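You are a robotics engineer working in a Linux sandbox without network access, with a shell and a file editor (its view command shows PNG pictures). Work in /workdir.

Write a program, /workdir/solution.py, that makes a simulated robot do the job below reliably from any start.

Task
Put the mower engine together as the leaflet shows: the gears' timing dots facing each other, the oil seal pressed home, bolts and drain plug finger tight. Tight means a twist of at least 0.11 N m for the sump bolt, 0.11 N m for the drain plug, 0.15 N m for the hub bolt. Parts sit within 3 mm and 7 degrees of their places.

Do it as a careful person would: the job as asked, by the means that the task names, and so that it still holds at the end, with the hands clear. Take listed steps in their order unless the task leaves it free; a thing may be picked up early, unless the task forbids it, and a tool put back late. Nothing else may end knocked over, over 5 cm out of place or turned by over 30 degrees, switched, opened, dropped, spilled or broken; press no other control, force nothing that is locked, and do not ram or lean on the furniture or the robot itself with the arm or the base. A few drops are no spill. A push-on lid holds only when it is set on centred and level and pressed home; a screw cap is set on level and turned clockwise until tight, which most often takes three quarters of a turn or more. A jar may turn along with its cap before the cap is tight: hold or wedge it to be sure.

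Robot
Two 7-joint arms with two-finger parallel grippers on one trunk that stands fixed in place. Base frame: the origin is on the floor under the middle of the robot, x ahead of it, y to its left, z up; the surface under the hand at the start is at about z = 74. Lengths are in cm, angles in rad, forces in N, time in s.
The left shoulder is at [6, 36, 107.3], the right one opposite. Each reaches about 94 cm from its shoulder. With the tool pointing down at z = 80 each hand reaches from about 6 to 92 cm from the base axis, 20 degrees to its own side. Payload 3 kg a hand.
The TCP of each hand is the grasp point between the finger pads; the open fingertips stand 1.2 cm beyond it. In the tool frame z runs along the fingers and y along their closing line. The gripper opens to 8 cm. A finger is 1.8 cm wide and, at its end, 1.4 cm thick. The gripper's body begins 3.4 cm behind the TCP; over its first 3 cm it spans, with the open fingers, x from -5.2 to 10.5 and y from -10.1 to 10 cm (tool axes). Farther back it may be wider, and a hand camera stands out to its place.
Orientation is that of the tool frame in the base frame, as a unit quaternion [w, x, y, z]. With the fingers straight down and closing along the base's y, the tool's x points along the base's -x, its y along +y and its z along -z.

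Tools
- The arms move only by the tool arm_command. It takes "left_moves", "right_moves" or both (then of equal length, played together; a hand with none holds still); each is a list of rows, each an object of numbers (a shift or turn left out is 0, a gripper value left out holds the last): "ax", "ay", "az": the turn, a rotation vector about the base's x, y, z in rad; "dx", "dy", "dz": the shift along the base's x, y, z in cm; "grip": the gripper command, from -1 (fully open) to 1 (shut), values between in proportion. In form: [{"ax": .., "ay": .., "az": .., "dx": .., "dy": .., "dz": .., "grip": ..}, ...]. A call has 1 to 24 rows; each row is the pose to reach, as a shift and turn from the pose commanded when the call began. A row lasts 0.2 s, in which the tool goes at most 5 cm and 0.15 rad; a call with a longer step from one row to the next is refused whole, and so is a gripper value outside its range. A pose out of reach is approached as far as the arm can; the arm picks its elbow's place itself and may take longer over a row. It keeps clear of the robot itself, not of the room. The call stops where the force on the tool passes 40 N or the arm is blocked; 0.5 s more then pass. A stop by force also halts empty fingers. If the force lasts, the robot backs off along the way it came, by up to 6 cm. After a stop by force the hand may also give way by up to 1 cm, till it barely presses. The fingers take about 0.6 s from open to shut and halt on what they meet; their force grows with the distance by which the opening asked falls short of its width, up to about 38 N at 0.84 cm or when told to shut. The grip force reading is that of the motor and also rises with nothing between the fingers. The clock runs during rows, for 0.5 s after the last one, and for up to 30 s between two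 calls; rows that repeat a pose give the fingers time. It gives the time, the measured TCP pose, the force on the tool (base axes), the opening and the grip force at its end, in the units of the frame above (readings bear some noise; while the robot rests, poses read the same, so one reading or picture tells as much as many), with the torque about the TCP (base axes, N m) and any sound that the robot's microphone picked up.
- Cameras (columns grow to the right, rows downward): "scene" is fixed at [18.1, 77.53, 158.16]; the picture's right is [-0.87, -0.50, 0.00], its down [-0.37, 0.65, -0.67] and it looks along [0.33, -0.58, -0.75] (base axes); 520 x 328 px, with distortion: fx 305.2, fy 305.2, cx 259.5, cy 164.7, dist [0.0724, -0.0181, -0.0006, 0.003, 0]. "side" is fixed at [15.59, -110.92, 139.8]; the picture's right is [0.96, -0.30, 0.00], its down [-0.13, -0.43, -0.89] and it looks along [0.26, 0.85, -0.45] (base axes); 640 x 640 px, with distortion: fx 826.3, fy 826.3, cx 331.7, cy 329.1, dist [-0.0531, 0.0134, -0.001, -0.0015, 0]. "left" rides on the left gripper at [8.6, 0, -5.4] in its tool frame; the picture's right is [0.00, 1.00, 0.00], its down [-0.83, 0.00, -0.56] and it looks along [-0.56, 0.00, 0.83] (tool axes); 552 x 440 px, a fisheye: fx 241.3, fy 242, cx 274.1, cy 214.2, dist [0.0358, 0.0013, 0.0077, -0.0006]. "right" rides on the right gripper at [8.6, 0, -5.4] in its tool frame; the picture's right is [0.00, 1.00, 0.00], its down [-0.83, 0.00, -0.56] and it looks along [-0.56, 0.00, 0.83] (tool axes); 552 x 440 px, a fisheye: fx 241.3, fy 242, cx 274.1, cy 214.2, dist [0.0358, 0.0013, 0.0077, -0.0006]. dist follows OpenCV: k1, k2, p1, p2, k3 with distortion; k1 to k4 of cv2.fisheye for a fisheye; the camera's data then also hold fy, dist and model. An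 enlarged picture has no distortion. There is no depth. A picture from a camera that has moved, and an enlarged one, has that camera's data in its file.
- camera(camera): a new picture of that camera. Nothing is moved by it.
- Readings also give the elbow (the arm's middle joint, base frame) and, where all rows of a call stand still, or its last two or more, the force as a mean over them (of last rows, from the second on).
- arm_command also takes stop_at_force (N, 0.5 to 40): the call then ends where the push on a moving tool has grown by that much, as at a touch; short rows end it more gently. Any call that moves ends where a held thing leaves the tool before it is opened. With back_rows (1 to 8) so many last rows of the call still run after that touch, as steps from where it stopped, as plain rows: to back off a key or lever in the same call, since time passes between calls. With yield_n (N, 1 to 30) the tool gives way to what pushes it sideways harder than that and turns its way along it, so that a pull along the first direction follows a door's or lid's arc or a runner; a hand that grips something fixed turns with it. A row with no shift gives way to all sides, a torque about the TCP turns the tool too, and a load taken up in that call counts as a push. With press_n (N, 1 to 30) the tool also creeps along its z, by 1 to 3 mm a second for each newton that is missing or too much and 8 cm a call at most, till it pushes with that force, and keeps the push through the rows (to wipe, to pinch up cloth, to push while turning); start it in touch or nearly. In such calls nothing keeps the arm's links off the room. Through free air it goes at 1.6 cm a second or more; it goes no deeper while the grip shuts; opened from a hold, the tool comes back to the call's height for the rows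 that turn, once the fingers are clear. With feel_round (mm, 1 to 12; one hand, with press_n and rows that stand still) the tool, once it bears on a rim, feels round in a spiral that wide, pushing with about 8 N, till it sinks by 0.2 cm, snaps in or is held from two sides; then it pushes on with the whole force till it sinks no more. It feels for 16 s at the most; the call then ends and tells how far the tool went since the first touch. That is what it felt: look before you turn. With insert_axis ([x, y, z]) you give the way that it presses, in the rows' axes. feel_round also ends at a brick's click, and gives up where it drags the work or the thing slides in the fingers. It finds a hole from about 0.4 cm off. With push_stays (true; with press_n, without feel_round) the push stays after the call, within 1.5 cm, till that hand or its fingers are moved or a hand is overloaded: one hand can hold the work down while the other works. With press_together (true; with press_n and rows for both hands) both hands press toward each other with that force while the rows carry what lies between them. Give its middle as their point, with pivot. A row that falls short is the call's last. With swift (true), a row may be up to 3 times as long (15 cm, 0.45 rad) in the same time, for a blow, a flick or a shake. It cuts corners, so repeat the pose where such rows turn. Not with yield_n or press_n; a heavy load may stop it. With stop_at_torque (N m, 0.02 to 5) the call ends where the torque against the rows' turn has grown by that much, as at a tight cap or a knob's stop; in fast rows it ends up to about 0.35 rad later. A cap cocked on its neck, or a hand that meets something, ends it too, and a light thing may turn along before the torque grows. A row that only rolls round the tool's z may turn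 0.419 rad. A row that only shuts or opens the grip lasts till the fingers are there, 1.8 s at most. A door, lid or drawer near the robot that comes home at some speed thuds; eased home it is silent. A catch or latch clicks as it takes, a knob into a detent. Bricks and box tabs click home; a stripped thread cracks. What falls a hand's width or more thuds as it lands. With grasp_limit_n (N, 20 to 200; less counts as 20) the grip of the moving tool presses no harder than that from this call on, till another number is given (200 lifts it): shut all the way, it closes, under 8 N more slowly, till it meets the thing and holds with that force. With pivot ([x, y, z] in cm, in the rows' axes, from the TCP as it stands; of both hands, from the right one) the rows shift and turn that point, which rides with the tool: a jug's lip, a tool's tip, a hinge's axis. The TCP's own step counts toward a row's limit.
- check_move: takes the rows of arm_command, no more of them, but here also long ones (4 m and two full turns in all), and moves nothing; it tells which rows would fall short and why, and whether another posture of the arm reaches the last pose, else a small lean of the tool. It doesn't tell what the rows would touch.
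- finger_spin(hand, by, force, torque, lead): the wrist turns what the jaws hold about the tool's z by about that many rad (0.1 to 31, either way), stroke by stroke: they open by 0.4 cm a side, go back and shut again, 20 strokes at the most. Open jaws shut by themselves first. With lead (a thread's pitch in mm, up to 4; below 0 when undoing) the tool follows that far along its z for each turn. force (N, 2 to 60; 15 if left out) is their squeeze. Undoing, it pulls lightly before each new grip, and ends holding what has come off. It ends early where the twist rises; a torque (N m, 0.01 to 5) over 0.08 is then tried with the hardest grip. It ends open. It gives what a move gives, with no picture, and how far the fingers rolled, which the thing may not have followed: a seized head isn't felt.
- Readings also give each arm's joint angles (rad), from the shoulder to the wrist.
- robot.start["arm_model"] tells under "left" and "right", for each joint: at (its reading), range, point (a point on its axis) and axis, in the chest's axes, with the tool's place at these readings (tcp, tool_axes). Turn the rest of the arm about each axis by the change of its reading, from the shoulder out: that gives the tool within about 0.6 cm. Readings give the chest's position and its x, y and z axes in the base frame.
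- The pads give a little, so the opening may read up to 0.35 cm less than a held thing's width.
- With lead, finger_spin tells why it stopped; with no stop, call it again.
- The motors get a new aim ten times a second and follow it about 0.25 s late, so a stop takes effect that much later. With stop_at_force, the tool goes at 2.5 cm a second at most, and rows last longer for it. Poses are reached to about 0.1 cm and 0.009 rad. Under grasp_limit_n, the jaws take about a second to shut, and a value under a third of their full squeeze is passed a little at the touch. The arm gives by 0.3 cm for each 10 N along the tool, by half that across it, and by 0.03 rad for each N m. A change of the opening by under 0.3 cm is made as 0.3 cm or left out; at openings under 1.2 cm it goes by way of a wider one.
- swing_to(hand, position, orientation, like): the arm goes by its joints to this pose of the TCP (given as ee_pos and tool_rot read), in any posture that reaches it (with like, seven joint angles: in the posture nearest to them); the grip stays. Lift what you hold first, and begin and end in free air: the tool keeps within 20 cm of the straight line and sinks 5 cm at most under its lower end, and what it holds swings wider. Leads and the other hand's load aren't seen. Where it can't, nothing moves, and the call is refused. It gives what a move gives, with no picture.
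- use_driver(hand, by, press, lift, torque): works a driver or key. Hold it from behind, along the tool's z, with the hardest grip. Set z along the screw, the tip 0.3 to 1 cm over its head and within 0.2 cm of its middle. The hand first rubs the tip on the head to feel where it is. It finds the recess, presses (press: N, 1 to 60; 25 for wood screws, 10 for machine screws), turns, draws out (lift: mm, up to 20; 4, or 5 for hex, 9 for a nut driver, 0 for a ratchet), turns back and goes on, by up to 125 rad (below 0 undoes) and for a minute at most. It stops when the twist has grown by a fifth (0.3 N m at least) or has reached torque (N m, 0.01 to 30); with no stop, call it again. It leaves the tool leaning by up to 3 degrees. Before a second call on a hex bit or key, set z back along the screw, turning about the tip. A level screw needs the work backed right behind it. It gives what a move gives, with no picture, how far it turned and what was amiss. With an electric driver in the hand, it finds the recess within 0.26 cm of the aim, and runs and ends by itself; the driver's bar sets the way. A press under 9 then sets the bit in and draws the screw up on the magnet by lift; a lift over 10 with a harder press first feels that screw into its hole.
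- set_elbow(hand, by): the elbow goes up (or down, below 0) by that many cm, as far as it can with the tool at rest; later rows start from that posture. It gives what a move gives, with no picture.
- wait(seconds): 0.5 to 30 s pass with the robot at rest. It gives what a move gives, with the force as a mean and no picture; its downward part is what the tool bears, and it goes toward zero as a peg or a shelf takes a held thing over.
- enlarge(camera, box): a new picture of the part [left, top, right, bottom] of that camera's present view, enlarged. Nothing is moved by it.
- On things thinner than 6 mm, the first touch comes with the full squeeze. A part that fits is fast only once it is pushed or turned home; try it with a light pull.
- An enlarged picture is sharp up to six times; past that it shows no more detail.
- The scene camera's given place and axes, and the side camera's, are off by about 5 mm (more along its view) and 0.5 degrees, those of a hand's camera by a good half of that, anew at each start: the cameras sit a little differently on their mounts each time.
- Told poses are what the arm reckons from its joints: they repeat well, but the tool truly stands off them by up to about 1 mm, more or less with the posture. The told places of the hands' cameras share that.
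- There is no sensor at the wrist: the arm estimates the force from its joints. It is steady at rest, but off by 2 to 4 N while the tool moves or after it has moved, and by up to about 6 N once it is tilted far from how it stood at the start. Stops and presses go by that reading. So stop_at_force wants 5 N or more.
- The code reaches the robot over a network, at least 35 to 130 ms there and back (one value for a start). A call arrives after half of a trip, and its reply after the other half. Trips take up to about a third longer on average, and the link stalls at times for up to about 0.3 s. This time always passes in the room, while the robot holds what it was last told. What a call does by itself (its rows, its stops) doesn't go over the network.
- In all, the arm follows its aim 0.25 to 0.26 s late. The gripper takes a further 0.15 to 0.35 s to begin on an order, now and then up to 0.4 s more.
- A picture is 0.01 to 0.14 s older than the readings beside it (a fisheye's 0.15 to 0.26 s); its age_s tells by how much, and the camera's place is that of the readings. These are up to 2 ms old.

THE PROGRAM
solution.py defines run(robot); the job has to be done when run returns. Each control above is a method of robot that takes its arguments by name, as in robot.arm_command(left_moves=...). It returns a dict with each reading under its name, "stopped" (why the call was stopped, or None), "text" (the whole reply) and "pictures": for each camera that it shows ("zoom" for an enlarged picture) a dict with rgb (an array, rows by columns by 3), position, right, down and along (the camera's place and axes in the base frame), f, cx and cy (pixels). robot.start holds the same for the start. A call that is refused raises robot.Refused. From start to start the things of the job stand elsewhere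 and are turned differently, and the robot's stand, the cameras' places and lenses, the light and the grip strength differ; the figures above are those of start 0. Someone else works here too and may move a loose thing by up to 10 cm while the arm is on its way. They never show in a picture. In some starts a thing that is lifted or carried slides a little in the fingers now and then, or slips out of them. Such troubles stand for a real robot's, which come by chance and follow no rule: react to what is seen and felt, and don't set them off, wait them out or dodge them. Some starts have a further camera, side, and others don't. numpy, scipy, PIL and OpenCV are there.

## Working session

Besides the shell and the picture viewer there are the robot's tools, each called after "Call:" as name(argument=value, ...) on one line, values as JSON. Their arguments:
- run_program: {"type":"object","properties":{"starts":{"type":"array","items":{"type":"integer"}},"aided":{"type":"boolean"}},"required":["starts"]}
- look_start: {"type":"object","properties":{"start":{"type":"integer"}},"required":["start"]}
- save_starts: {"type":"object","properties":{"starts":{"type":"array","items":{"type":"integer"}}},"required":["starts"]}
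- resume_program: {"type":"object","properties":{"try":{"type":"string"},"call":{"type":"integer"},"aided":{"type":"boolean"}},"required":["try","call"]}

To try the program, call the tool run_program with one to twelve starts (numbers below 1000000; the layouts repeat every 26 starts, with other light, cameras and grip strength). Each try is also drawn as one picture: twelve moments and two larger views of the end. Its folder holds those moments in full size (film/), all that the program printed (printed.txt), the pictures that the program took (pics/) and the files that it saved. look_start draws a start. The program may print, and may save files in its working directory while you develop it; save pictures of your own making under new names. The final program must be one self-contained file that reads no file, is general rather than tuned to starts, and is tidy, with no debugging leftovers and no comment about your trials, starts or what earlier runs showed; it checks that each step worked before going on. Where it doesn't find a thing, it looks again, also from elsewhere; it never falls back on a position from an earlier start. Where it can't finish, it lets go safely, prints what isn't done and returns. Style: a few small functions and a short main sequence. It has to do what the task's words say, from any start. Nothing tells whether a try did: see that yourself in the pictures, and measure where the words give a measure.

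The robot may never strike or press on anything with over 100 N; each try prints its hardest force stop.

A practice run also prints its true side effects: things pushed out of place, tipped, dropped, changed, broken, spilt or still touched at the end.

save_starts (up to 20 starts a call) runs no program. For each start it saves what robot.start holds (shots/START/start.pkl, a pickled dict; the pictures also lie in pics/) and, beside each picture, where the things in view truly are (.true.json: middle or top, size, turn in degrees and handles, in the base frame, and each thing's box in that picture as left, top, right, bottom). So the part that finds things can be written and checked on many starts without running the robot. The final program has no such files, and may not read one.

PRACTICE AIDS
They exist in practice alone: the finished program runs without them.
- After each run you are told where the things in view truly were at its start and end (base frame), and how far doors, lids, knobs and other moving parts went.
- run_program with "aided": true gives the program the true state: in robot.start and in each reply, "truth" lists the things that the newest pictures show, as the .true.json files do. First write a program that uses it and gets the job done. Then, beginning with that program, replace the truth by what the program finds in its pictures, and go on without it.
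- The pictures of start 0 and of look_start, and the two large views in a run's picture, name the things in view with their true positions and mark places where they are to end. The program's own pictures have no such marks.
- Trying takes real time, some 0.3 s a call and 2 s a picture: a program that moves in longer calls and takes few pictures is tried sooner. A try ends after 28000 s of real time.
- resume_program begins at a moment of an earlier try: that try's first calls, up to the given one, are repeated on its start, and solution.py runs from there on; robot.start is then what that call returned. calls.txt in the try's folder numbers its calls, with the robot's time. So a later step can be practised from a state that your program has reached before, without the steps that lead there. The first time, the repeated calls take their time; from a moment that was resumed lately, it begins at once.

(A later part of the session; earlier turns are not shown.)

```bash
cd /workdir && wc -l src/*.py dev/*.py | tail -80 && cat src/a_geometry.py src/b_models.py
```

```text
   246 src/a_geometry.py
    80 src/b_models.py
   199 src/c_vision.py
   197 src/d_arms.py
   369 src/e_planning.py
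   183 src/f_handling.py
   121 src/g_survey.py
   207 src/h_recognise.py
   260 src/i_steps.py
    35 src/z_main.py
    72 dev/ba.py
   105 dev/base.py
     5 dev/build.py
    29 dev/chain.py
    51 dev/d1.py
    10 dev/diag.py
    12 dev/dm.py
     6 dev/ed.py
     7 dev/fits.py
     1 dev/full.py
    15 dev/guess0.py
    67 dev/hunt.py
    10 dev/k1.py
    69 dev/lib.py
    16 dev/mont.py
    23 dev/near.py
    14 dev/p1.py
    18 dev/p2.py
    21 dev/p3.py
   131 dev/prelude.py
    11 dev/q1.py
    11 dev/q2.py
    15 dev/q3.py
     9 dev/q4.py
    16 dev/q5.py
    11 dev/q6.py
    48 dev/shape.py
    29 dev/svy.py
     8 dev/t1.py
    26 dev/t2.py
    19 dev/t3.py
    22 dev/t4.py
    15 dev/t5.py
    23 dev/t6.py
    31 dev/t_hunt.py
    17 dev/t_loc.py
    20 dev/t_reg.py
     8 dev/v1.py
     8 dev/v10.py
    12 dev/v2.py
    18 dev/v3.py
    28 dev/v4.py
     4 dev/v5.py
    19 dev/v6.py
     6 dev/v7.py
    28 dev/v8.py
    10 dev/v9.py
    17 dev/vw.py
    59 dev/x1.py
    17 dev/x2.py
    15 dev/x3.py
     9 dev/x4.py
    24 dev/x5.py
    44 dev/x6.py
    11 dev/x7.py
    17 dev/x8.py
    11 dev/y1.py
    13 dev/y2.py
    10 dev/z1.py
    26 dev/z2.py
  3324 total
"""Assemble the mower engine in the order of its leaflet.

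Every part is a small model made of upright prisms. The models are fitted to the edges in the hand
cameras' pictures, and the same prisms keep the hands clear of the bench. Lengths are in cm.
"""
import collections
import contextlib
import functools
import itertools
import math

import cv2
import numpy as np
from scipy.spatial.transform import Rotation

inv = np.linalg.inv
norm = np.linalg.norm
rad = math.radians
X, Y, Z = np.eye(3)


# ------------------------------------------------------------------------------------- geometry

def turn(vector):
    return Rotation.from_rotvec(vector).as_matrix()


def pose(place=(0, 0, 0), axes=np.eye(3)):
    frame = np.eye(4)
    frame[:3, :3], frame[:3, 3] = axes, place
    return frame


def flat(x, y, z=0., yaw=0.):
    return pose((x, y, z), turn(yaw * Z))


def shifted(frame, shift):
    return pose(frame[:3, 3] + shift, frame[:3, :3])


def turned(frame, vector, centre):
    """The frame turned by a rotation vector about a point."""
    rotation = turn(vector)
    return pose(centre + rotation @ (frame[:3, 3] - centre), rotation @ frame[:3, :3])


def carry(frame, points):
    return np.asarray(points) @ frame[:3, :3].T + frame[:3, 3]


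def rotation_between(start, end):
    return Rotation.from_matrix(end[:3, :3] @ start[:3, :3].T).as_rotvec()


def heading(vector):
    return math.atan2(vector[1], vector[0])


def wrap(angle, period=2 * math.pi):
    return (angle + period / 2) % period - period / 2


def unit(vectors):
    return vectors / (norm(vectors, axis=-1, keepdims=True) + 1e-12)


def tilt_of(frame):
    return math.acos(np.clip(frame[2, 2], -1, 1))


def laid(frame):
    """The frame of a lying thing, rolled so that its y axis is level."""
    axis, side = frame[:3, 2], unit(np.cross(Z, frame[:3, 2]))
    return pose(frame[:3, 3], np.c_[np.cross(side, axis), side, axis])


def grid(*ranges):
    return np.array(list(itertools.product(*ranges)), float)


def hull(circles, steps):
    angles = (np.arange(steps) + .5) * 2 * math.pi / steps
    ring = np.c_[np.cos(angles), np.sin(angles)]
    points = (circles[:, None, :2] + circles[:, None, 2:] * ring).reshape(-1, 2)
    return cv2.convexHull(points.astype('f4'))[:, 0].astype(float)


class Prism:
    """An upright solid over the hull of circles (x, y, r); with a wall thickness it is hollow."""

    def __init__(self, circles, low, high, wall=None, seen='top bottom side'):
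        self.circles = np.array(circles, float).reshape(-1, 3)
        self.low, self.high, self.wall, self.seen = low, high, wall, seen
        corners = hull(self.circles, 24)
        sides = np.roll(corners, -1, 0) - corners
        self.normals = unit(np.c_[sides[:, 1], -sides[:, 0]])
        self.offsets = (self.circles[:, :2] @ self.normals.T + self.circles[:, 2:]).max(0)
        self.planes = np.r_[np.c_[self.normals, 0 * self.offsets, self.offsets], [(*Z, high), (*-Z, -low)]].T
        self.middle = (corners.min(0) + corners.max(0)) / 2
        self.radius = norm(corners - self.middle, axis=1).max()

    def beside(self, points):
        """Level distance from the outer outline."""
        if len(self.circles) == 1:
            return norm(points[..., :2] - self.circles[0, :2], axis=-1) - self.circles[0, 2]
        return (points[..., :2] @ self.normals.T - self.offsets).max(-1)

    def distance(self, points):
        side = self.beside(points)
        if self.wall:
            side = np.maximum(side, -side - self.wall)
        end = np.maximum(points[..., 2] - self.high, self.low - points[..., 2])
        return np.hypot(np.maximum(side, 0), np.maximum(end, 0)) + np.minimum(np.maximum(side, end), 0)

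    def hides(self, points, eye, skin=.025):
        ray = eye - points
        room, rate = self.planes[3] - skin - points @ self.planes[:3], ray @ self.planes[:3] + 1e-12
        enter = np.where(rate < 0, room / rate, 0).max(1, initial=0)
        leave = np.where(rate > 0, room / rate, 1).min(1, initial=1)
        hidden = enter < leave
        if self.wall:
            ends = points + np.stack([enter, leave])[..., None] * ray
            hidden &= self.beside(ends).max(0) > skin - self.wall
        return hidden

    def outlines(self, spacing):
        """Points along the outer and the inner outline, with normals that point into the air."""
        for inset, sign in ((0, 1), (self.wall, -1))[:2 if self.wall else 1]:
            corners = hull(self.circles - [0, 0, inset], 96)
            corners = np.r_[corners, corners[:1]]
            length = np.r_[0, np.cumsum(norm(np.diff(corners, axis=0), axis=1))]
            count = max(16, int(length[-1] / spacing))
            at = (np.arange(count) + .5) * length[-1] / count
            point, ahead, behind = (np.c_[np.interp(at + d, length, corners[:, 0]),
                                          np.interp(at + d, length, corners[:, 1]), 0 * at] for d in (0, .02, -.02))
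            yield point, sign * np.cross(unit(ahead - behind), Z)


class Gear(Prism):
    """A toothed disc; flank lists (radius, half width) from a tooth's root to its tip."""

    def __init__(self, count, first, flank, low, high):
        super().__init__([(0, 0, flank[-1][0] - .1)], low, high, seen='top')
        self.count, self.first, self.flank = count, first, np.array(flank)

    def outlines(self, spacing):
        side = np.c_[self.flank, 0 * self.flank[:, 0]]
        side = np.r_[side * [1, -1, 1], side[::-1]]
        point, normal = (side[1:] + side[:-1]) / 2, np.cross(unit(side[1:] - side[:-1]), Z)
        turns = turn((self.first + np.arange(self.count) * 2 * math.pi / self.count)[:, None] * Z)
        yield (point @ turns.mT).reshape(-1, 3), (normal @ turns.mT).reshape(-1, 3)


def disc(radius, low, high, bore=0, at=(0, 0), **options):
    return Prism([(*at, radius)], low, high, radius - bore if bore else None, **options)


def box(x0, x1, y0, y1, low, high, **options):
    return Prism([(x, y, 0) for x in (x0, x1) for y in (y0, y1)], low, high, **options)


def hexagon(width, low, high, at=(0, 0), **options):
    corners = [(at[0] + width / 3 ** .5 * math.sin(a), at[1] + width / 3 ** .5 * math.cos(a), 0)
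               for a in np.arange(6) * math.pi / 3]
    return Prism(corners, low, high, **options)


class Model:
    """A union of prisms, with the edges that a camera can see on it."""

    def __init__(self, prisms, spacing=.15):
        self.prisms, self.spacing = prisms, spacing
        self.height = max(prism.high for prism in prisms)
        self.radius = max(norm(prism.middle) + prism.radius for prism in prisms)
        self.balls = np.array([(*prism.middle, (prism.low + prism.high) / 2,
                                math.hypot(prism.radius, (prism.high - prism.low) / 2)) for prism in prisms])

    def distance(self, points):
        return np.min([prism.distance(points) for prism in self.prisms], 0)

    def bare(self, points, owner):
        return np.all([(prism is owner) | (prism.distance(points) > 0) for prism in self.prisms], 0)

    def hides(self, points, eye):
        hidden = np.zeros(len(points), bool)
        if len(points):
            start = points.mean(0)
            ray, off = eye - start, self.balls[:, :3] - start
            gaps = norm(off - np.outer(np.clip(off @ ray / (ray @ ray), 0, 1), ray), axis=1) - self.balls[:, 3]
            for k in np.flatnonzero(gaps < norm(points - start, axis=1).max()):
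                hidden |= self.prisms[k].hides(points, eye)
        return hidden

    def creases(self):
        found = [np.zeros((0, 9))]
        for prism in self.prisms:
            for point, normal in prism.outlines(self.spacing):
                for name, z, inward in (('top', prism.high, -Z), ('bottom', prism.low, Z)):
                    if name in prism.seen:
                        edge = point + z * Z
                        bare = self.bare(edge + .03 * (normal + inward), prism)
                        found.append(np.c_[edge, np.cross(Z, normal), edge - .1 * normal][bare])
        return np.concatenate(found)

    def edges(self, eye):
        """Rows of (point, tangent, a spot on the material beside it) that are visible from eye."""
        found = [self.creases]
        for prism in self.prisms:
            x, y, radius = prism.circles[0]
            away = math.hypot(eye[0] - x, eye[1] - y)
            if 'side' in prism.seen and len(prism.circles) == 1 and away > 1.5 * radius:
                heights = np.arange(prism.low + self.spacing / 2, prism.high, self.spacing)
                for sign in (-1, 1):
                    angle = heading((eye[0] - x, eye[1] - y)) + sign * math.acos(radius / away)
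                    normal = np.array([math.cos(angle), math.sin(angle), 0])
                    edge = np.array([x, y, 0]) + radius * normal + heights[:, None] * Z
                    bare = self.bare(edge + .03 * normal, prism)
                    found.append(np.c_[edge, np.tile(Z, (len(edge), 1)), edge - .15 * normal][bare])
        found = np.concatenate(found)
        return found[~self.hides(found[:, :3], eye)]

    def on_side(self):
        """The pose in which a round thing lies on a floor, with its axis towards x."""
        profile = np.array([(z, prism.radius) for prism in self.prisms for z in (prism.low, prism.high)])
        spine = np.arange(.02, self.height, .04)
        weight = np.max([prism.radius ** 2 * (prism.low < spine) * (spine < prism.high) for prism in self.prisms], 0)
        tilts = np.radians(np.arange(40, 140, .5))
        drops = (np.outer(np.sin(tilts), profile[:, 1]) - np.outer(np.cos(tilts), profile[:, 0])).max(1)
        k = np.argmin(drops + np.cos(tilts) * np.average(spine, weights=weight) + 9 * (abs(tilts - math.pi / 2) > .6))
        return pose(drops[k] * Z, turn(tilts[k] * Y))

    def skin(self, spacing):
        """Points spread over the outer surface."""
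        found = []
        for prism in self.prisms:
            rim = next(prism.outlines(spacing))[0]
            rim = np.r_[rim, np.c_[prism.circles[:, :2], 0 * prism.circles[:, 2]]]
            heights = np.linspace(prism.low, prism.high, 2 + int((prism.high - prism.low) / spacing))
            found += [rim + z * Z for z in heights]
            axis = np.arange(-prism.radius, prism.radius, spacing)
            lid = np.array([(*(prism.middle + (x, y)), 0) for x in axis for y in axis])
            found += [lid[prism.beside(lid) < 0] + z * Z for z in (prism.low, prism.high)]
        return np.concatenate(found)


# --------------------------------------------------------------------------------------- models
# The bench frame has its origin on the bench top under the crankshaft; the cylinder points along x.

BOLT_HOLES = [(-8.03, -4.90), (4.50, 8.965), (4.29, -4.81), (-6.30, 7.866)]
DOWEL_HOLES = [(-1.924, -6.307), (-.872, 11.05)]
CAM, GOVERNOR, STRAINER, DRAIN = (0, 5.4), (-5.01, 4.04), (-5.39, -2.40), (-2.98, 5.79)


def wall(grown=0.):
    return [(*at, radius + grown) for at, radius in
            (((0, 0), 5.79), (CAM, 5.08), (GOVERNOR, 3.18), (STRAINER, 2.98))]


def ears(holes, radius, high, bore):
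    return [disc(radius, 0, high, bore, at, seen='top') for at in holes]


PLATE = box(-10.18, 8.37, -8.38, 12.77, 0, .6, seen='')
CRANK = [disc(1.25, 7, 13.9, seen='side'), disc(1.1, 13.9, 18., seen='side'), disc(.96, 18., 18.15, .61, seen='top')]
CASE = Model([Prism(wall(), 0, 8, .78, seen='top'), *ears(BOLT_HOLES, .985, 8, .435), *ears(DOWEL_HOLES, .985, 8, .53),
              *CRANK, PLATE, disc(4, 0, 6.25, seen=''), disc(1.5, 0, 7, seen=''),
              disc(1.44, 0, 7.22, 1.17, STRAINER, seen='top'), disc(.8, 0, 7, at=GOVERNOR, seen=''),
              disc(.35, 7, 10, at=GOVERNOR, seen='side'),
              box(5.6, 8.5, -3, 3, 0, 7, seen=''), box(8.3, 12.15, -3.9, 3.9, 0, 7.6, seen=''),
              *(disc(.55, 0, 1.1, at=(x, y), seen='') for x in (-9.48, 7.67) for y in (-7.68, 12.07))], .25)
RACKS = Model([box(-7.7, -4.2, -39.2, -19.4, 0, 4.75), box(-15.2, -11.7, -35.4, -27.3, 0, 1.35),
               box(-1.15, 2.2, -16.15, -12.45, 0, 3.), box(7, 10.6, 29.4, 33, 0, 2.1),
               box(4.8, 5.9, -36.8, -16.8, 0, 1.2), box(11.1, 12.2, -36.8, -16.8, 0, 1.2),
               box(5.9, 11.1, -27.6, -26, 0, .4), disc(1.7, 0, 1.4, at=(-13.5, -21.3)),
               disc(1.2, 0, 2.2, at=(-13.5, -21.3))], .4)


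def flange_bolt(tip, radius, length, flange, head, top):
    return Model([disc(tip, 0, .24, seen='bottom'), disc(radius, .24, length, seen='side bottom'),
                  disc(flange, length, length + .18, seen='top bottom'),
                  hexagon(head, length + .18, top, seen='top')], .08)


MODELS = {
    'crank gear': Model([Gear(18, rad(10), [(1.577, .164), (1.8, .134), (1.98, .06)], 0, 1.2),
                         disc(1.554, 1.2, 2.19, 1.267, seen='top side')]),
    'camshaft': Model([disc(.7, 0, 4.7, seen=''), disc(1.3, 1.6, 4.7, seen=''),
                       Gear(36, rad(5), [(3.33, .174), (3.6, .132), (3.767, .048)], 4.7, 5.8),
                       disc(.72, 5.8, 7.85, seen='top side'), disc(.525, 7.85, 8, seen='top')], .1),
    'strainer': Model([disc(.92, 0, .08, seen=''), disc(1, .08, 2.92), disc(.92, 2.92, 3, seen='top')], .1),
    'governor gear': Model([Gear(16, 0, [(1.377, .152), (1.6, .119), (1.773, .057)], 0, 1.17),
                            disc(.796, 1.17, 2.05, .374)], .1),
    'washer': Model([disc(1.9, 0, .3, 1.28)]),
    'spool': Model([disc(1, 0, .23), disc(.65, .23, 1.31), disc(.55, 1.31, 1.41, seen='top')], .1),
    'dowel': Model([disc(.35, 0, .15, seen=''), disc(.5, .15, 2.25), disc(.35, 2.25, 2.4, seen='top')], .08),
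    'gasket': Model([Prism(wall(.04), 0, .12, .87, seen='top'), *ears(BOLT_HOLES, 1.02, .12, .43),
                     *ears(DOWEL_HOLES, 1.02, .12, .5)], .25),
    'cover': Model([Prism(wall(-.4), 0, 2.96, seen='top'), Prism(wall(), 0, 1.06, seen=''),
                    *ears(BOLT_HOLES, .985, 2.96, .453), *ears(DOWEL_HOLES, .985, 1.06, .537),
                    disc(2.18, 2.96, 5.28, 1.77, seen='top side'), disc(1.9, 2.96, 4.65, 1.27, seen='top'),
                    disc(1.08, 2.96, 3.46, .65, DRAIN, seen='top')], .2),
    'sump bolt': flange_bolt(.26, .385, 4.2, .84, 1.25, 5.19),
    'drain plug': Model([disc(.6, 0, 1.2, seen='side bottom'), disc(1.14, 1.2, 1.37, seen='top bottom'),
                         hexagon(1.68, 1.37, 2.15, seen='top')], .1),
    'seal': Model([disc(1.69, 0, .76, 1.275)]),
    'pulley': Model([disc(2.4, 0, .15, 1.125, seen='bottom'), disc(1.6, .15, 1.65, 1.125, seen=''),
                     disc(2.4, 1.65, 1.8, 1.125, seen='top')]),
    'hub': Model([disc(1.6, 0, 2.45, 1.125, seen='bottom side'), disc(2.6, 2.45, 3.12, .53),
                  disc(2.52, 3.12, 3.2, .62, seen='top')]),
    'hub bolt': flange_bolt(.33, .47, 2.38, 1.1, 1.62, 3.38),
}

HAND_BODY = [box(-2.1, 2.1, -10.1, 10.1, -5, -3.4), box(-2.6, 2.6, -10.1, 10.1, -7, -5),
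             box(-3.15, 3.15, -10.1, 10.1, -10.5, -7), box(-5.25, -2, -1.7, 1.7, -8.2, -4.4)]
HAND_REAR = [box(8.3, 10.9, -1.3, 1.3, -6, -4.8), box(7.5, 10.9, -1.3, 1.3, -8.4, -6), box(3, 7.5, -.8, .8, -9.8, -7.),
             disc(4.4, -16, -10.5), box(-3, 3, -8.5, -2, -14.5, -10.7)]
BODY_SKIN = Model(HAND_BODY + HAND_REAR).skin(.9)


def fingers(opening):
    steps = ((0, 1.4, -.6, 1.2), (.3, 2.1, -1.5, -.6), (.8, 2.7, -3.4, -1.5))
    return [box(-.9, .9, side * (opening / 2 + inner), side * (opening / 2 + outer), low, high)
            for side in (-1, 1) for inner, outer, low, high in steps]
```

```bash
cd /workdir && cat src/c_vision.py
```

```text
# --------------------------------------------------------------------------------------- vision

TOP_HUE = np.array([-.115, .098])


class View:
    """One picture with its camera; mount is the correction of the camera's told place."""

    def __init__(self, picture, mount, screens=()):
        self.lens, self.rgb, self.screens = picture, picture.get('rgb'), list(screens)
        u, _, v = np.linalg.svd(np.c_[picture['right'], picture['down'], picture['along']])
        self.told = pose(picture['position'], u @ v)
        self.set_mount(mount)

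    def set_mount(self, mount):
        self.mount = np.array(mount, float)
        self.frame = self.told @ pose(mount[:3], turn(mount[3:]))
        self.eye = self.frame[:3, 3]

    def pixels(self, points):
        x, y, z = np.moveaxis((points - self.eye) @ self.frame[:3, :3], -1, 0)
        if self.lens.get('model') == 'fisheye':
            off = np.hypot(x, y) + 1e-9
            angle = np.arctan2(off, z)
            gain = angle * np.polyval([*self.lens['dist'][::-1], 1], angle ** 2) / off
        else:
            gain = 1 / np.maximum(z, .1)
        return np.stack([self.lens['f'] * gain * x + self.lens['cx'],
                         self.lens.get('fy', self.lens['f']) * gain * y + self.lens['cy']], -1)

    def scale(self, point):
        """Pixels per cm at a point."""
        return self.lens['f'] / max(2., (point - self.eye) @ self.frame[:3, 2])

    def covers(self, pixels, border=3):
        middle = (np.array(self.rgb.shape[1::-1]) - 1) / 2
        return np.logical_and(*(abs(pixels[..., k] - middle[k]) < middle[k] - border for k in (0, 1)))

    def sees(self, points, screens=()):
        clear = self.covers(self.pixels(points))
        for model, frame in (*self.screens, *screens):
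            back = inv(frame)
            clear[clear] = ~model.hides(carry(back, points[clear]), carry(back, self.eye))
        return clear

    def tones(self):
        return cv2.GaussianBlur(np.sqrt(self.rgb.astype('f4') + 4), (0, 0), 1.1)

    def hues(self):
        """Log ratios of red to green and of green to blue, balanced on the green bench top."""
        hues = -np.diff(np.log(self.tones), axis=-1)
        green = (hues[..., 0] < -.05) & (hues[..., 1] > 0)
        return hues - (np.median(hues[green], 0) - TOP_HUE) if green.mean() > .1 else hues

    @property
    def green(self):
        return (self.hues[..., 0] < -.06) & (self.hues[..., 1] > -.02)

    def likeness(self, hue):
        """How well each pixel has a hue, from 0 to 1."""
        hue = np.array(hue)
        nearest = np.clip(self.hues @ hue / (hue @ hue), .6, 1.4)[..., None] * hue
        return np.exp(-(norm(self.hues - nearest, axis=-1) / (.065 + .15 * norm(hue))) ** 2)

    def outlined(self, screens, margin=.2):
        """Which pixels show the screens, or lie within a margin of them."""
        covered = np.zeros(self.rgb.shape[:2], 'u1')
        for model, frame in screens:
            for prism in model.prisms:
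                rims = [carry(frame, np.r_[rim + prism.low * Z, rim + prism.high * Z] + margin * np.r_[out, out])
                        for rim, out in prism.outlines(1.)]
                rims = [rim[(rim - self.eye) @ self.frame[:3, 2] > 1] for rim in rims[:1 + (prism.high < 1)]]
                if min(map(len, rims)) > 2:
                    shapes = [cv2.convexHull(self.pixels(rim).round().astype('i4')) for rim in rims]
                    cv2.fillPoly(covered, shapes, 1)
        return covered > 0

    def reddened(self):
        """The same view with only its redness as tones."""
        view = View(self.lens, self.mount, self.screens)
        view.tones = np.maximum(self.tones[..., :1] - self.tones[..., 1:2], -.3).repeat(3, -1)
        return view

    def sample(self, pixels):
        grid = pixels.astype('f4').reshape(len(pixels), -1, 2)
        return cv2.remap(self.tones, grid, None, cv2.INTER_LINEAR, borderMode=cv2.BORDER_REPLICATE).reshape(
            *pixels.shape[:-1], 3)

    def slopes(self):
        return [cv2.Sobel(self.tones, -1, *order, scale=1 / 8) for order in ((1, 0), (0, 1))]

    def grain(self):
        """The slope of the tones that noise alone gives."""
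        return max(.02, float(np.percentile(norm(self.slopes[0][::3, ::3], axis=-1), 45)))

    def edge_maps(self):
        """How clearly each pixel lies on an edge, for eight directions of the edge's normal."""
        dx, dy = self.slopes
        xx, xy, yy = ((a * b).sum(-1) for a, b in ((dx, dx), (dx, dy), (dy, dy)))
        across = [np.sqrt(np.maximum(0, xx * math.cos(a) ** 2 + xy * math.sin(2 * a) + yy * math.sin(a) ** 2))
                  for a in np.arange(8) * math.pi / 8]
        excess = np.stack([across[k] - 1.5 * across[k - 4] for k in range(8)], -1) - 1.5 * self.grain
        return (255 * np.tanh(np.maximum(excess, 0) / (.05 + 2 * self.grain))).astype('u1')

    def model_edges(self, model, frame, screens):
        """The visible edge points of a model, their pixel normals and spots on its material."""
        edges = model.edges(carry(inv(frame), self.eye))
        edges = edges[self.sees(carry(frame, edges[:, :3]), screens)]
        points = carry(frame, edges[:, :3])
        along = self.pixels(carry(frame, edges[:, :3] + .01 * edges[:, 3:6])) - self.pixels(points)
        return points, unit(along[:, ::-1] * [1, -1]), carry(frame, edges[:, 6:])

    def match(self, pixels, normals, reach):
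        """For each pixel, how far along its normal the likeliest edge lies, and whether there is one."""
        steps = np.arange(-math.ceil(reach) - 2, math.ceil(reach) + 3.)
        profile = self.sample(pixels[:, None] + normals[:, None] * steps[:, None])
        slope, steps = norm(profile[:, 2:] - profile[:, :-2], axis=-1) / 2, steps[2:-2]
        before, here, after = slope[:, :-2], slope[:, 1:-1], slope[:, 2:]
        peak = (here >= before) & (here > after) & (here > .02 + 2.5 * self.grain)
        best = np.argmax(peak * np.sqrt(here) * np.exp(-1.2 * (steps / reach) ** 2), 1)
        rows = np.arange(len(pixels)), best
        fraction = (before - after)[rows] / np.minimum(2 * (before - 2 * here + after)[rows], -1e-6)
        return steps[best] + np.clip(fraction, -.5, .5), peak[rows]


def search(model, views, frames, shifts, step, screens=()):
    """Edge scores of the model, for each of the frames under each of the shifts."""
    scores, counts = np.zeros((2, len(frames), len(shifts)))
    for view in views:
        width = 1 + 2 * int(.6 * step * view.scale(frames[0][:3, 3]))
        maps = cv2.dilate(view.edge_maps, cv2.getStructuringElement(cv2.MORPH_ELLIPSE, (width, width)))
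        for k, frame in enumerate(frames):
            points, normals, _ = view.model_edges(model, frame, screens)
            some = slice(None, None, 1 + len(points) // 160)
            pixels = view.pixels(points[some] + shifts[:, None])
            inside = view.covers(pixels)
            u, v = np.moveaxis((pixels + .5).astype(int) * inside[..., None], -1, 0)
            way = np.round(np.arctan2(normals[some, 1], normals[some, 0]) * 8 / math.pi).astype(int) % 8
            scores[k] += (maps[v, u, way] * inside).sum(1) / 255
            counts[k] += inside.sum(1)
    return scores / np.maximum(counts, 1 + .6 * counts.max())


def likeliest(model, views, frames, shifts, step, screens=(), pull=.05):
    """The best of the searched poses; pull is what a cm of shift costs."""
    scores = search(model, views, frames, shifts, step, screens) - pull * norm(shifts, axis=1)
    k, j = np.unravel_index(scores.argmax(), scores.shape)
    return shifted(frames[k], shifts[j])


def refine(model, views, frame, slack, reach=.3, screens=(), axes=np.eye(3), centre=(0, 0, 0)):
    """Fit a model's pose to the pictures' edges; returns the pose and the share of edges that fit.

    slack is the spread of shift and turn (about centre) along the given axes. Six more numbers
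    set the cameras' mount free as well.
    """
    slack = np.r_[slack, np.zeros(12 - len(slack))]
    free, mount, middle = np.flatnonzero(slack), views[0].mount, carry(frame, centre)

    def state(x):
        for view in views if slack[6:].any() else ():
            view.set_mount(mount + x[6:])
        return shifted(turned(frame, axes @ x[3:6], middle), axes @ x[:3])

    x, share = np.zeros(12), 0.
    for spread in np.geomspace(reach, .05, 3 + int(reach / .1)).tolist() + [.05]:
        now, pairs, total = state(x), [], 0
        for view in views:
            points, normals, _ = view.model_edges(model, now, screens)
            total += len(points)
            if len(points):
                width, pixels = max(2., spread * view.scale(middle)), view.pixels(points)
                offset, found = view.match(pixels, normals, width)
                goals = (pixels * normals).sum(1) + offset
                pairs.append((view, carry(inv(now), points[found]), normals[found], goals[found], .3 * width))

        def misses(x):
            now = state(x)
            return np.concatenate([((view.pixels(carry(now, points)) * normals).sum(1) - goals) / sigma
                                   for view, points, normals, goals, sigma in pairs])

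        if sum(len(pair[1]) for pair in pairs) < 12:
            return frame, 0.
        miss, prior = misses(x), x[free] / slack[free]
        rates = np.array([(misses(x + 1e-3 * slack * (np.arange(12) == k)) - miss) / 1e-3 for k in free]).T
        step = np.zeros(len(free))
        for _ in range(6):
            weighted = rates.T * .3 / (1 + (miss + rates @ step) ** 2) ** 1.5
            step = -np.linalg.solve(weighted @ rates + np.eye(len(free)), weighted @ miss + prior)
        x[free] += step * slack[free]
        share = np.exp(-(miss + rates @ step) ** 2 / 8).sum() / total
    return state(x), share
```

```bash
cd /workdir && cat src/d_arms.py
```

```text
# ----------------------------------------------------------------------------------------- arms

DOWN = pose(axes=np.diag([-1., 1., -1.]))
CAMERA_PLACE = (8.6, 0, -5.4)


class Trouble(Exception):
    """A step went wrong; the text says how."""


class Arm:
    """The kinematics of one arm, for many postures at once."""

    def __init__(self, start, name):
        model, chest = start['arm_model'][name], pose(start['chest position'], np.array(start['chest axes']).T)
        self.zero, self.range = np.array(model['at']), np.array(model['range'])
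        self.points, self.axes = carry(chest, model['point']), unit(np.array(model['axis']) @ chest[:3, :3].T)
        self.tool = chest @ pose(model['tcp'], np.array(model['tool_axes']).T)
        self.shoulder = self.points[0]

    def forward(self, joints):
        frames = np.tile(np.eye(4), (len(joints), 1, 1))
        points, axes = np.zeros((2, len(joints), 7, 3))
        for k in range(7):
            axes[:, k] = frames[:, :3, :3] @ self.axes[k]
            points[:, k] = frames[:, :3, :3] @ self.points[k] + frames[:, :3, 3]
            frames[:, :3, 3] -= points[:, k]
            frames[:, :3] = turn(axes[:, k] * (joints[:, k] - self.zero[k])[:, None]) @ frames[:, :3]
            frames[:, :3, 3] += points[:, k]
        return frames @ self.tool, points, axes

    def solve(self, goals, joints, rounds=30):
        """Postures for the goals from the given ones, and their strain (inf where none is found)."""
        low, high = (self.range + [.1, -.1]).T
        for step in range(rounds + 1):
            tools, points, axes = self.forward(joints)
            error = np.c_[(goals[:, :3, 3] - tools[:, :3, 3]) / 30,
                          Rotation.from_matrix(goals[:, :3, :3] @ tools[:, :3, :3].mT).as_rotvec()]
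            pinch = np.maximum(0, low + .4 - joints) - np.maximum(0, joints - high + .4)
            if step == rounds:
                strain = 4 * (pinch ** 2).sum(1) + .3 * joints[:, 2] ** 2 + .1 * joints[:, 4] ** 2
                return joints, np.where((norm(error, axis=1) < .004) & (joints[:, 3] > .35), strain, np.inf)
            rates = np.concatenate([np.cross(axes, tools[:, None, :3, 3] - points) / 30, axes], 2).mT
            ease = (pinch - joints * [0, 0, .15, 0, .05, 0, 0]) * (step < rounds - 8)
            rest = error - (rates @ ease[..., None])[..., 0]
            change = ease + (rates.mT @ np.linalg.solve(rates @ rates.mT + 1e-3 * np.eye(6), rest[..., None]))[..., 0]
            joints = np.clip(joints + change / np.maximum(1, 2.5 * abs(change).max(1, keepdims=True)), low, high)

    def postures(self, goals):
        """The easiest posture for each goal, and its strain."""
        seeds = np.tile([0, .3, 0, 1.7, 0, 1.2, 0], (3, len(goals), 1))
        seeds[..., 0] = np.arctan2(*(goals[:, 1::-1, 3] - self.shoulder[1::-1]).T) * self.axes[0, 2]
        seeds[..., 6] = np.array([-2.7, -.8, 1.1])[:, None]
        joints, strain = self.solve(np.tile(goals, (3, 1, 1)), seeds.reshape(-1, 7))
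        best = strain.reshape(3, -1).argmin(0) * len(goals) + np.arange(len(goals))
        return joints[best], strain[best]

    def balls(self, joints):
        """Centres of balls of about 5.5 cm radius that fill the forearm and the wrist."""
        _, points, axes = self.forward(joints)
        elbow, wrist, across = points[:, 3], points[:, 4], axes[:, 5]
        return np.stack([wrist + share * (elbow - wrist) + side * across
                         for share in (0, .2, .4) for side in (-7, 0, 7)], 1)


class Hand:
    """One arm with its gripper and camera."""

    def __init__(self, robot, name, readings):
        self.robot, self.name, self.readings = robot, name, readings
        self.arm, self.mount = Arm(robot.start, name), np.zeros(6)
        self.lens = {key: value for key, value in robot.start['pictures'][name].items() if key != 'rgb'}
        self.size = np.array(robot.start['pictures'][name]['rgb'].shape[1::-1])
        self.offset, told = np.zeros(3), View(self.lens, self.mount).told
        self.offset = told[:3, 3] - carry(self.tool, CAMERA_PLACE)
        self.camera, self.aim = inv(self.tool) @ told, self.tool
        self.load = self.grasp = self.origin = None
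        self.snaps = 0

    def call(self, control, **arguments):
        try:
            reply = getattr(self.robot, control)(**arguments)
        except self.robot.Refused as refusal:
            raise Trouble(f'{control} was refused: {refusal}') from refusal
        self.readings.update(reply)
        self.snaps += 'snap' in reply['text'].partition('heard')[2]
        return reply

    def reading(self, name):
        return np.array(self.readings[f'{self.name}_{name}'])

    @property
    def tool(self):
        """The tool's pose, as the camera's told place has it."""
        axes = Rotation.from_quat(np.roll(self.reading('tool_rot'), -1)).as_matrix()
        return pose(self.reading('ee_pos') + self.offset, axes)

    @property
    def opening(self):
        return float(self.reading('opening'))

    def note_aim(self, aim, reply):
        """Keep track of the commanded pose; after a stop it is the measured one."""
        near = norm((aim - self.tool)[:3, 3]) < .3 and norm(rotation_between(aim, self.tool)) < .03
        self.aim = aim if near and not reply['stopped'] else self.tool
        return not reply['stopped']

    def send(self, steps, grip=None, **options):
        """Play rows of shift and turn; returns whether nothing stopped them."""
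        rows = [dict(zip(('dx', 'dy', 'dz', 'ax', 'ay', 'az'), map(float, step))) for step in steps]
        if grip is not None:
            for row, opening in zip(rows, np.broadcast_to(grip, len(rows))):
                row['grip'] = float(np.clip(1 - opening / 4, -1, 1))
        reply = self.call('arm_command', **{self.name + '_moves': rows}, **options)
        aim = shifted(turned(self.aim, steps[-1][3:], self.aim[:3, 3]), steps[-1][:3])
        return self.note_aim(self.tool if 'press_n' in options else aim, reply)

    def grip(self, opening, **options):
        self.send(np.zeros((2, 6)), opening, **options)

    def move(self, goal, guard=None, stride=3., **options):
        """Go straight to a pose; a guard stops at that force. Returns whether nothing stopped it."""
        way = np.r_[goal[:3, 3] - self.aim[:3, 3], rotation_between(self.aim, goal)]
        count = math.ceil(max(norm(way[:3]) / stride, norm(way[3:]) / .12, 1))
        if guard:
            options['stop_at_force'] = guard
        for done in range(0, count, 22):
            shares = np.minimum(np.arange(1, min(22, count - done) + 3), min(22, count - done)) / count
            if not self.send(shares[:, None] * way, **options):
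                return False
        return True

    def creep(self, goal, guard=10., stride=1.):
        """A guarded move that goes on as long as it gains ground. Returns the distance still to go."""
        left = math.inf
        for _ in range(6):
            free = self.move(goal, guard, stride)
            before, left = left, norm(goal[:3, 3] - self.tool[:3, 3])
            if free or left < .05 or left > before - .08:
                break
        return left

    def press(self, force, rows=12):
        """Push straight down, giving way to the sides; the push stays on afterwards."""
        self.send(np.zeros((rows, 6)), press_n=force, yield_n=2, insert_axis=[0, 0, -1])

    def stroke(self, start, opening, angle, **options):
        """Let go, roll back to the start pose, grip and roll clockwise; returns the angle that it got round."""
        back = rotation_between(self.aim, start) @ self.aim[:3, 2]
        roll, rest = np.r_[0, 0, 0, self.aim[:3, 2]], np.r_[(start - self.aim)[:3, 3], rotation_between(self.aim, start)]
        rows = [0 * roll, *np.outer(np.linspace(0, back, math.ceil(abs(back) / .41) + 1)[1:], roll), rest, rest]
        if not self.send(rows, [opening] * (len(rows) - 1) + [0], grasp_limit_n=200):
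            raise Trouble('the hand met something as it turned')
        rows = np.outer(np.linspace(0, angle, math.ceil(angle / .41) + 1)[1:], np.r_[0, 0, 0, self.aim[:3, 2]])
        self.send(rows, **options)
        return rotation_between(start, self.aim) @ start[:3, 2]

    def twist(self, opening, back):
        """Roll back open, grip, roll a little clockwise, hold and let go; returns the torque that the thing withstood."""
        angles = np.r_[0, -back, -back, -back, .07 - back, [.14 - back] * 3]
        self.send(np.outer(angles, np.r_[0, 0, 0, self.aim[:3, 2]]), [opening] * 3 + [0] * 5)
        held = self.reading('ft_torque')
        self.grip(opening)
        return (self.reading('ft_torque') - held) @ self.aim[:3, 2]

    def swing(self, goal, joints):
        turn_to = np.roll(Rotation.from_matrix(goal[:3, :3]).as_quat(), 1)
        reply = self.call('swing_to', hand=self.name, position=(goal[:3, 3] - self.offset).tolist(),
                          orientation=turn_to.tolist(), like=joints.tolist())
        return self.note_aim(goal, reply)

    def view_from(self, tool):
        """What the camera would see from a pose of the tool; it has no picture."""
        camera = tool @ self.camera
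        axes = dict(zip(('right', 'down', 'along', 'position'), camera[:3].T))
        return View({**self.lens, **axes}, self.mount, [(Model(HAND_BODY + fingers(self.opening)), tool)])

    def framed(self, pixels):
        """Which pixels lie in the part of the picture that the hand leaves free."""
        return (pixels > 10).all(-1) & (pixels < (self.size[0] - 10, self.lens['cy'] + 70)).all(-1)

    def look(self, points=None):
        """An enlarged picture that takes in the points, or else the whole picture."""
        aim = self.view_from(self.tool)
        if points is None:
            picture = self.call('camera', camera=self.name)['pictures'][self.name]
        else:
            pixels = np.clip(aim.pixels(points), 20, (self.size[0] - 20, self.lens['cy'] + 135))
            half = np.clip(np.ptp(pixels, axis=0).max() / 2, 46, 170)
            middle = np.clip((pixels.min(0) + pixels.max(0)) / 2, half, self.size - half)
            frame = np.r_[middle - half, middle + half].astype(int).tolist()
            picture = self.call('enlarge', camera=self.name, box=frame)['pictures']['zoom']
        drift = picture['position'] - carry(self.tool, CAMERA_PLACE)
        self.offset, self.aim = self.offset + drift, shifted(self.aim, drift / 2)
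        return View(picture, self.mount, self.view_from(self.tool).screens)
```

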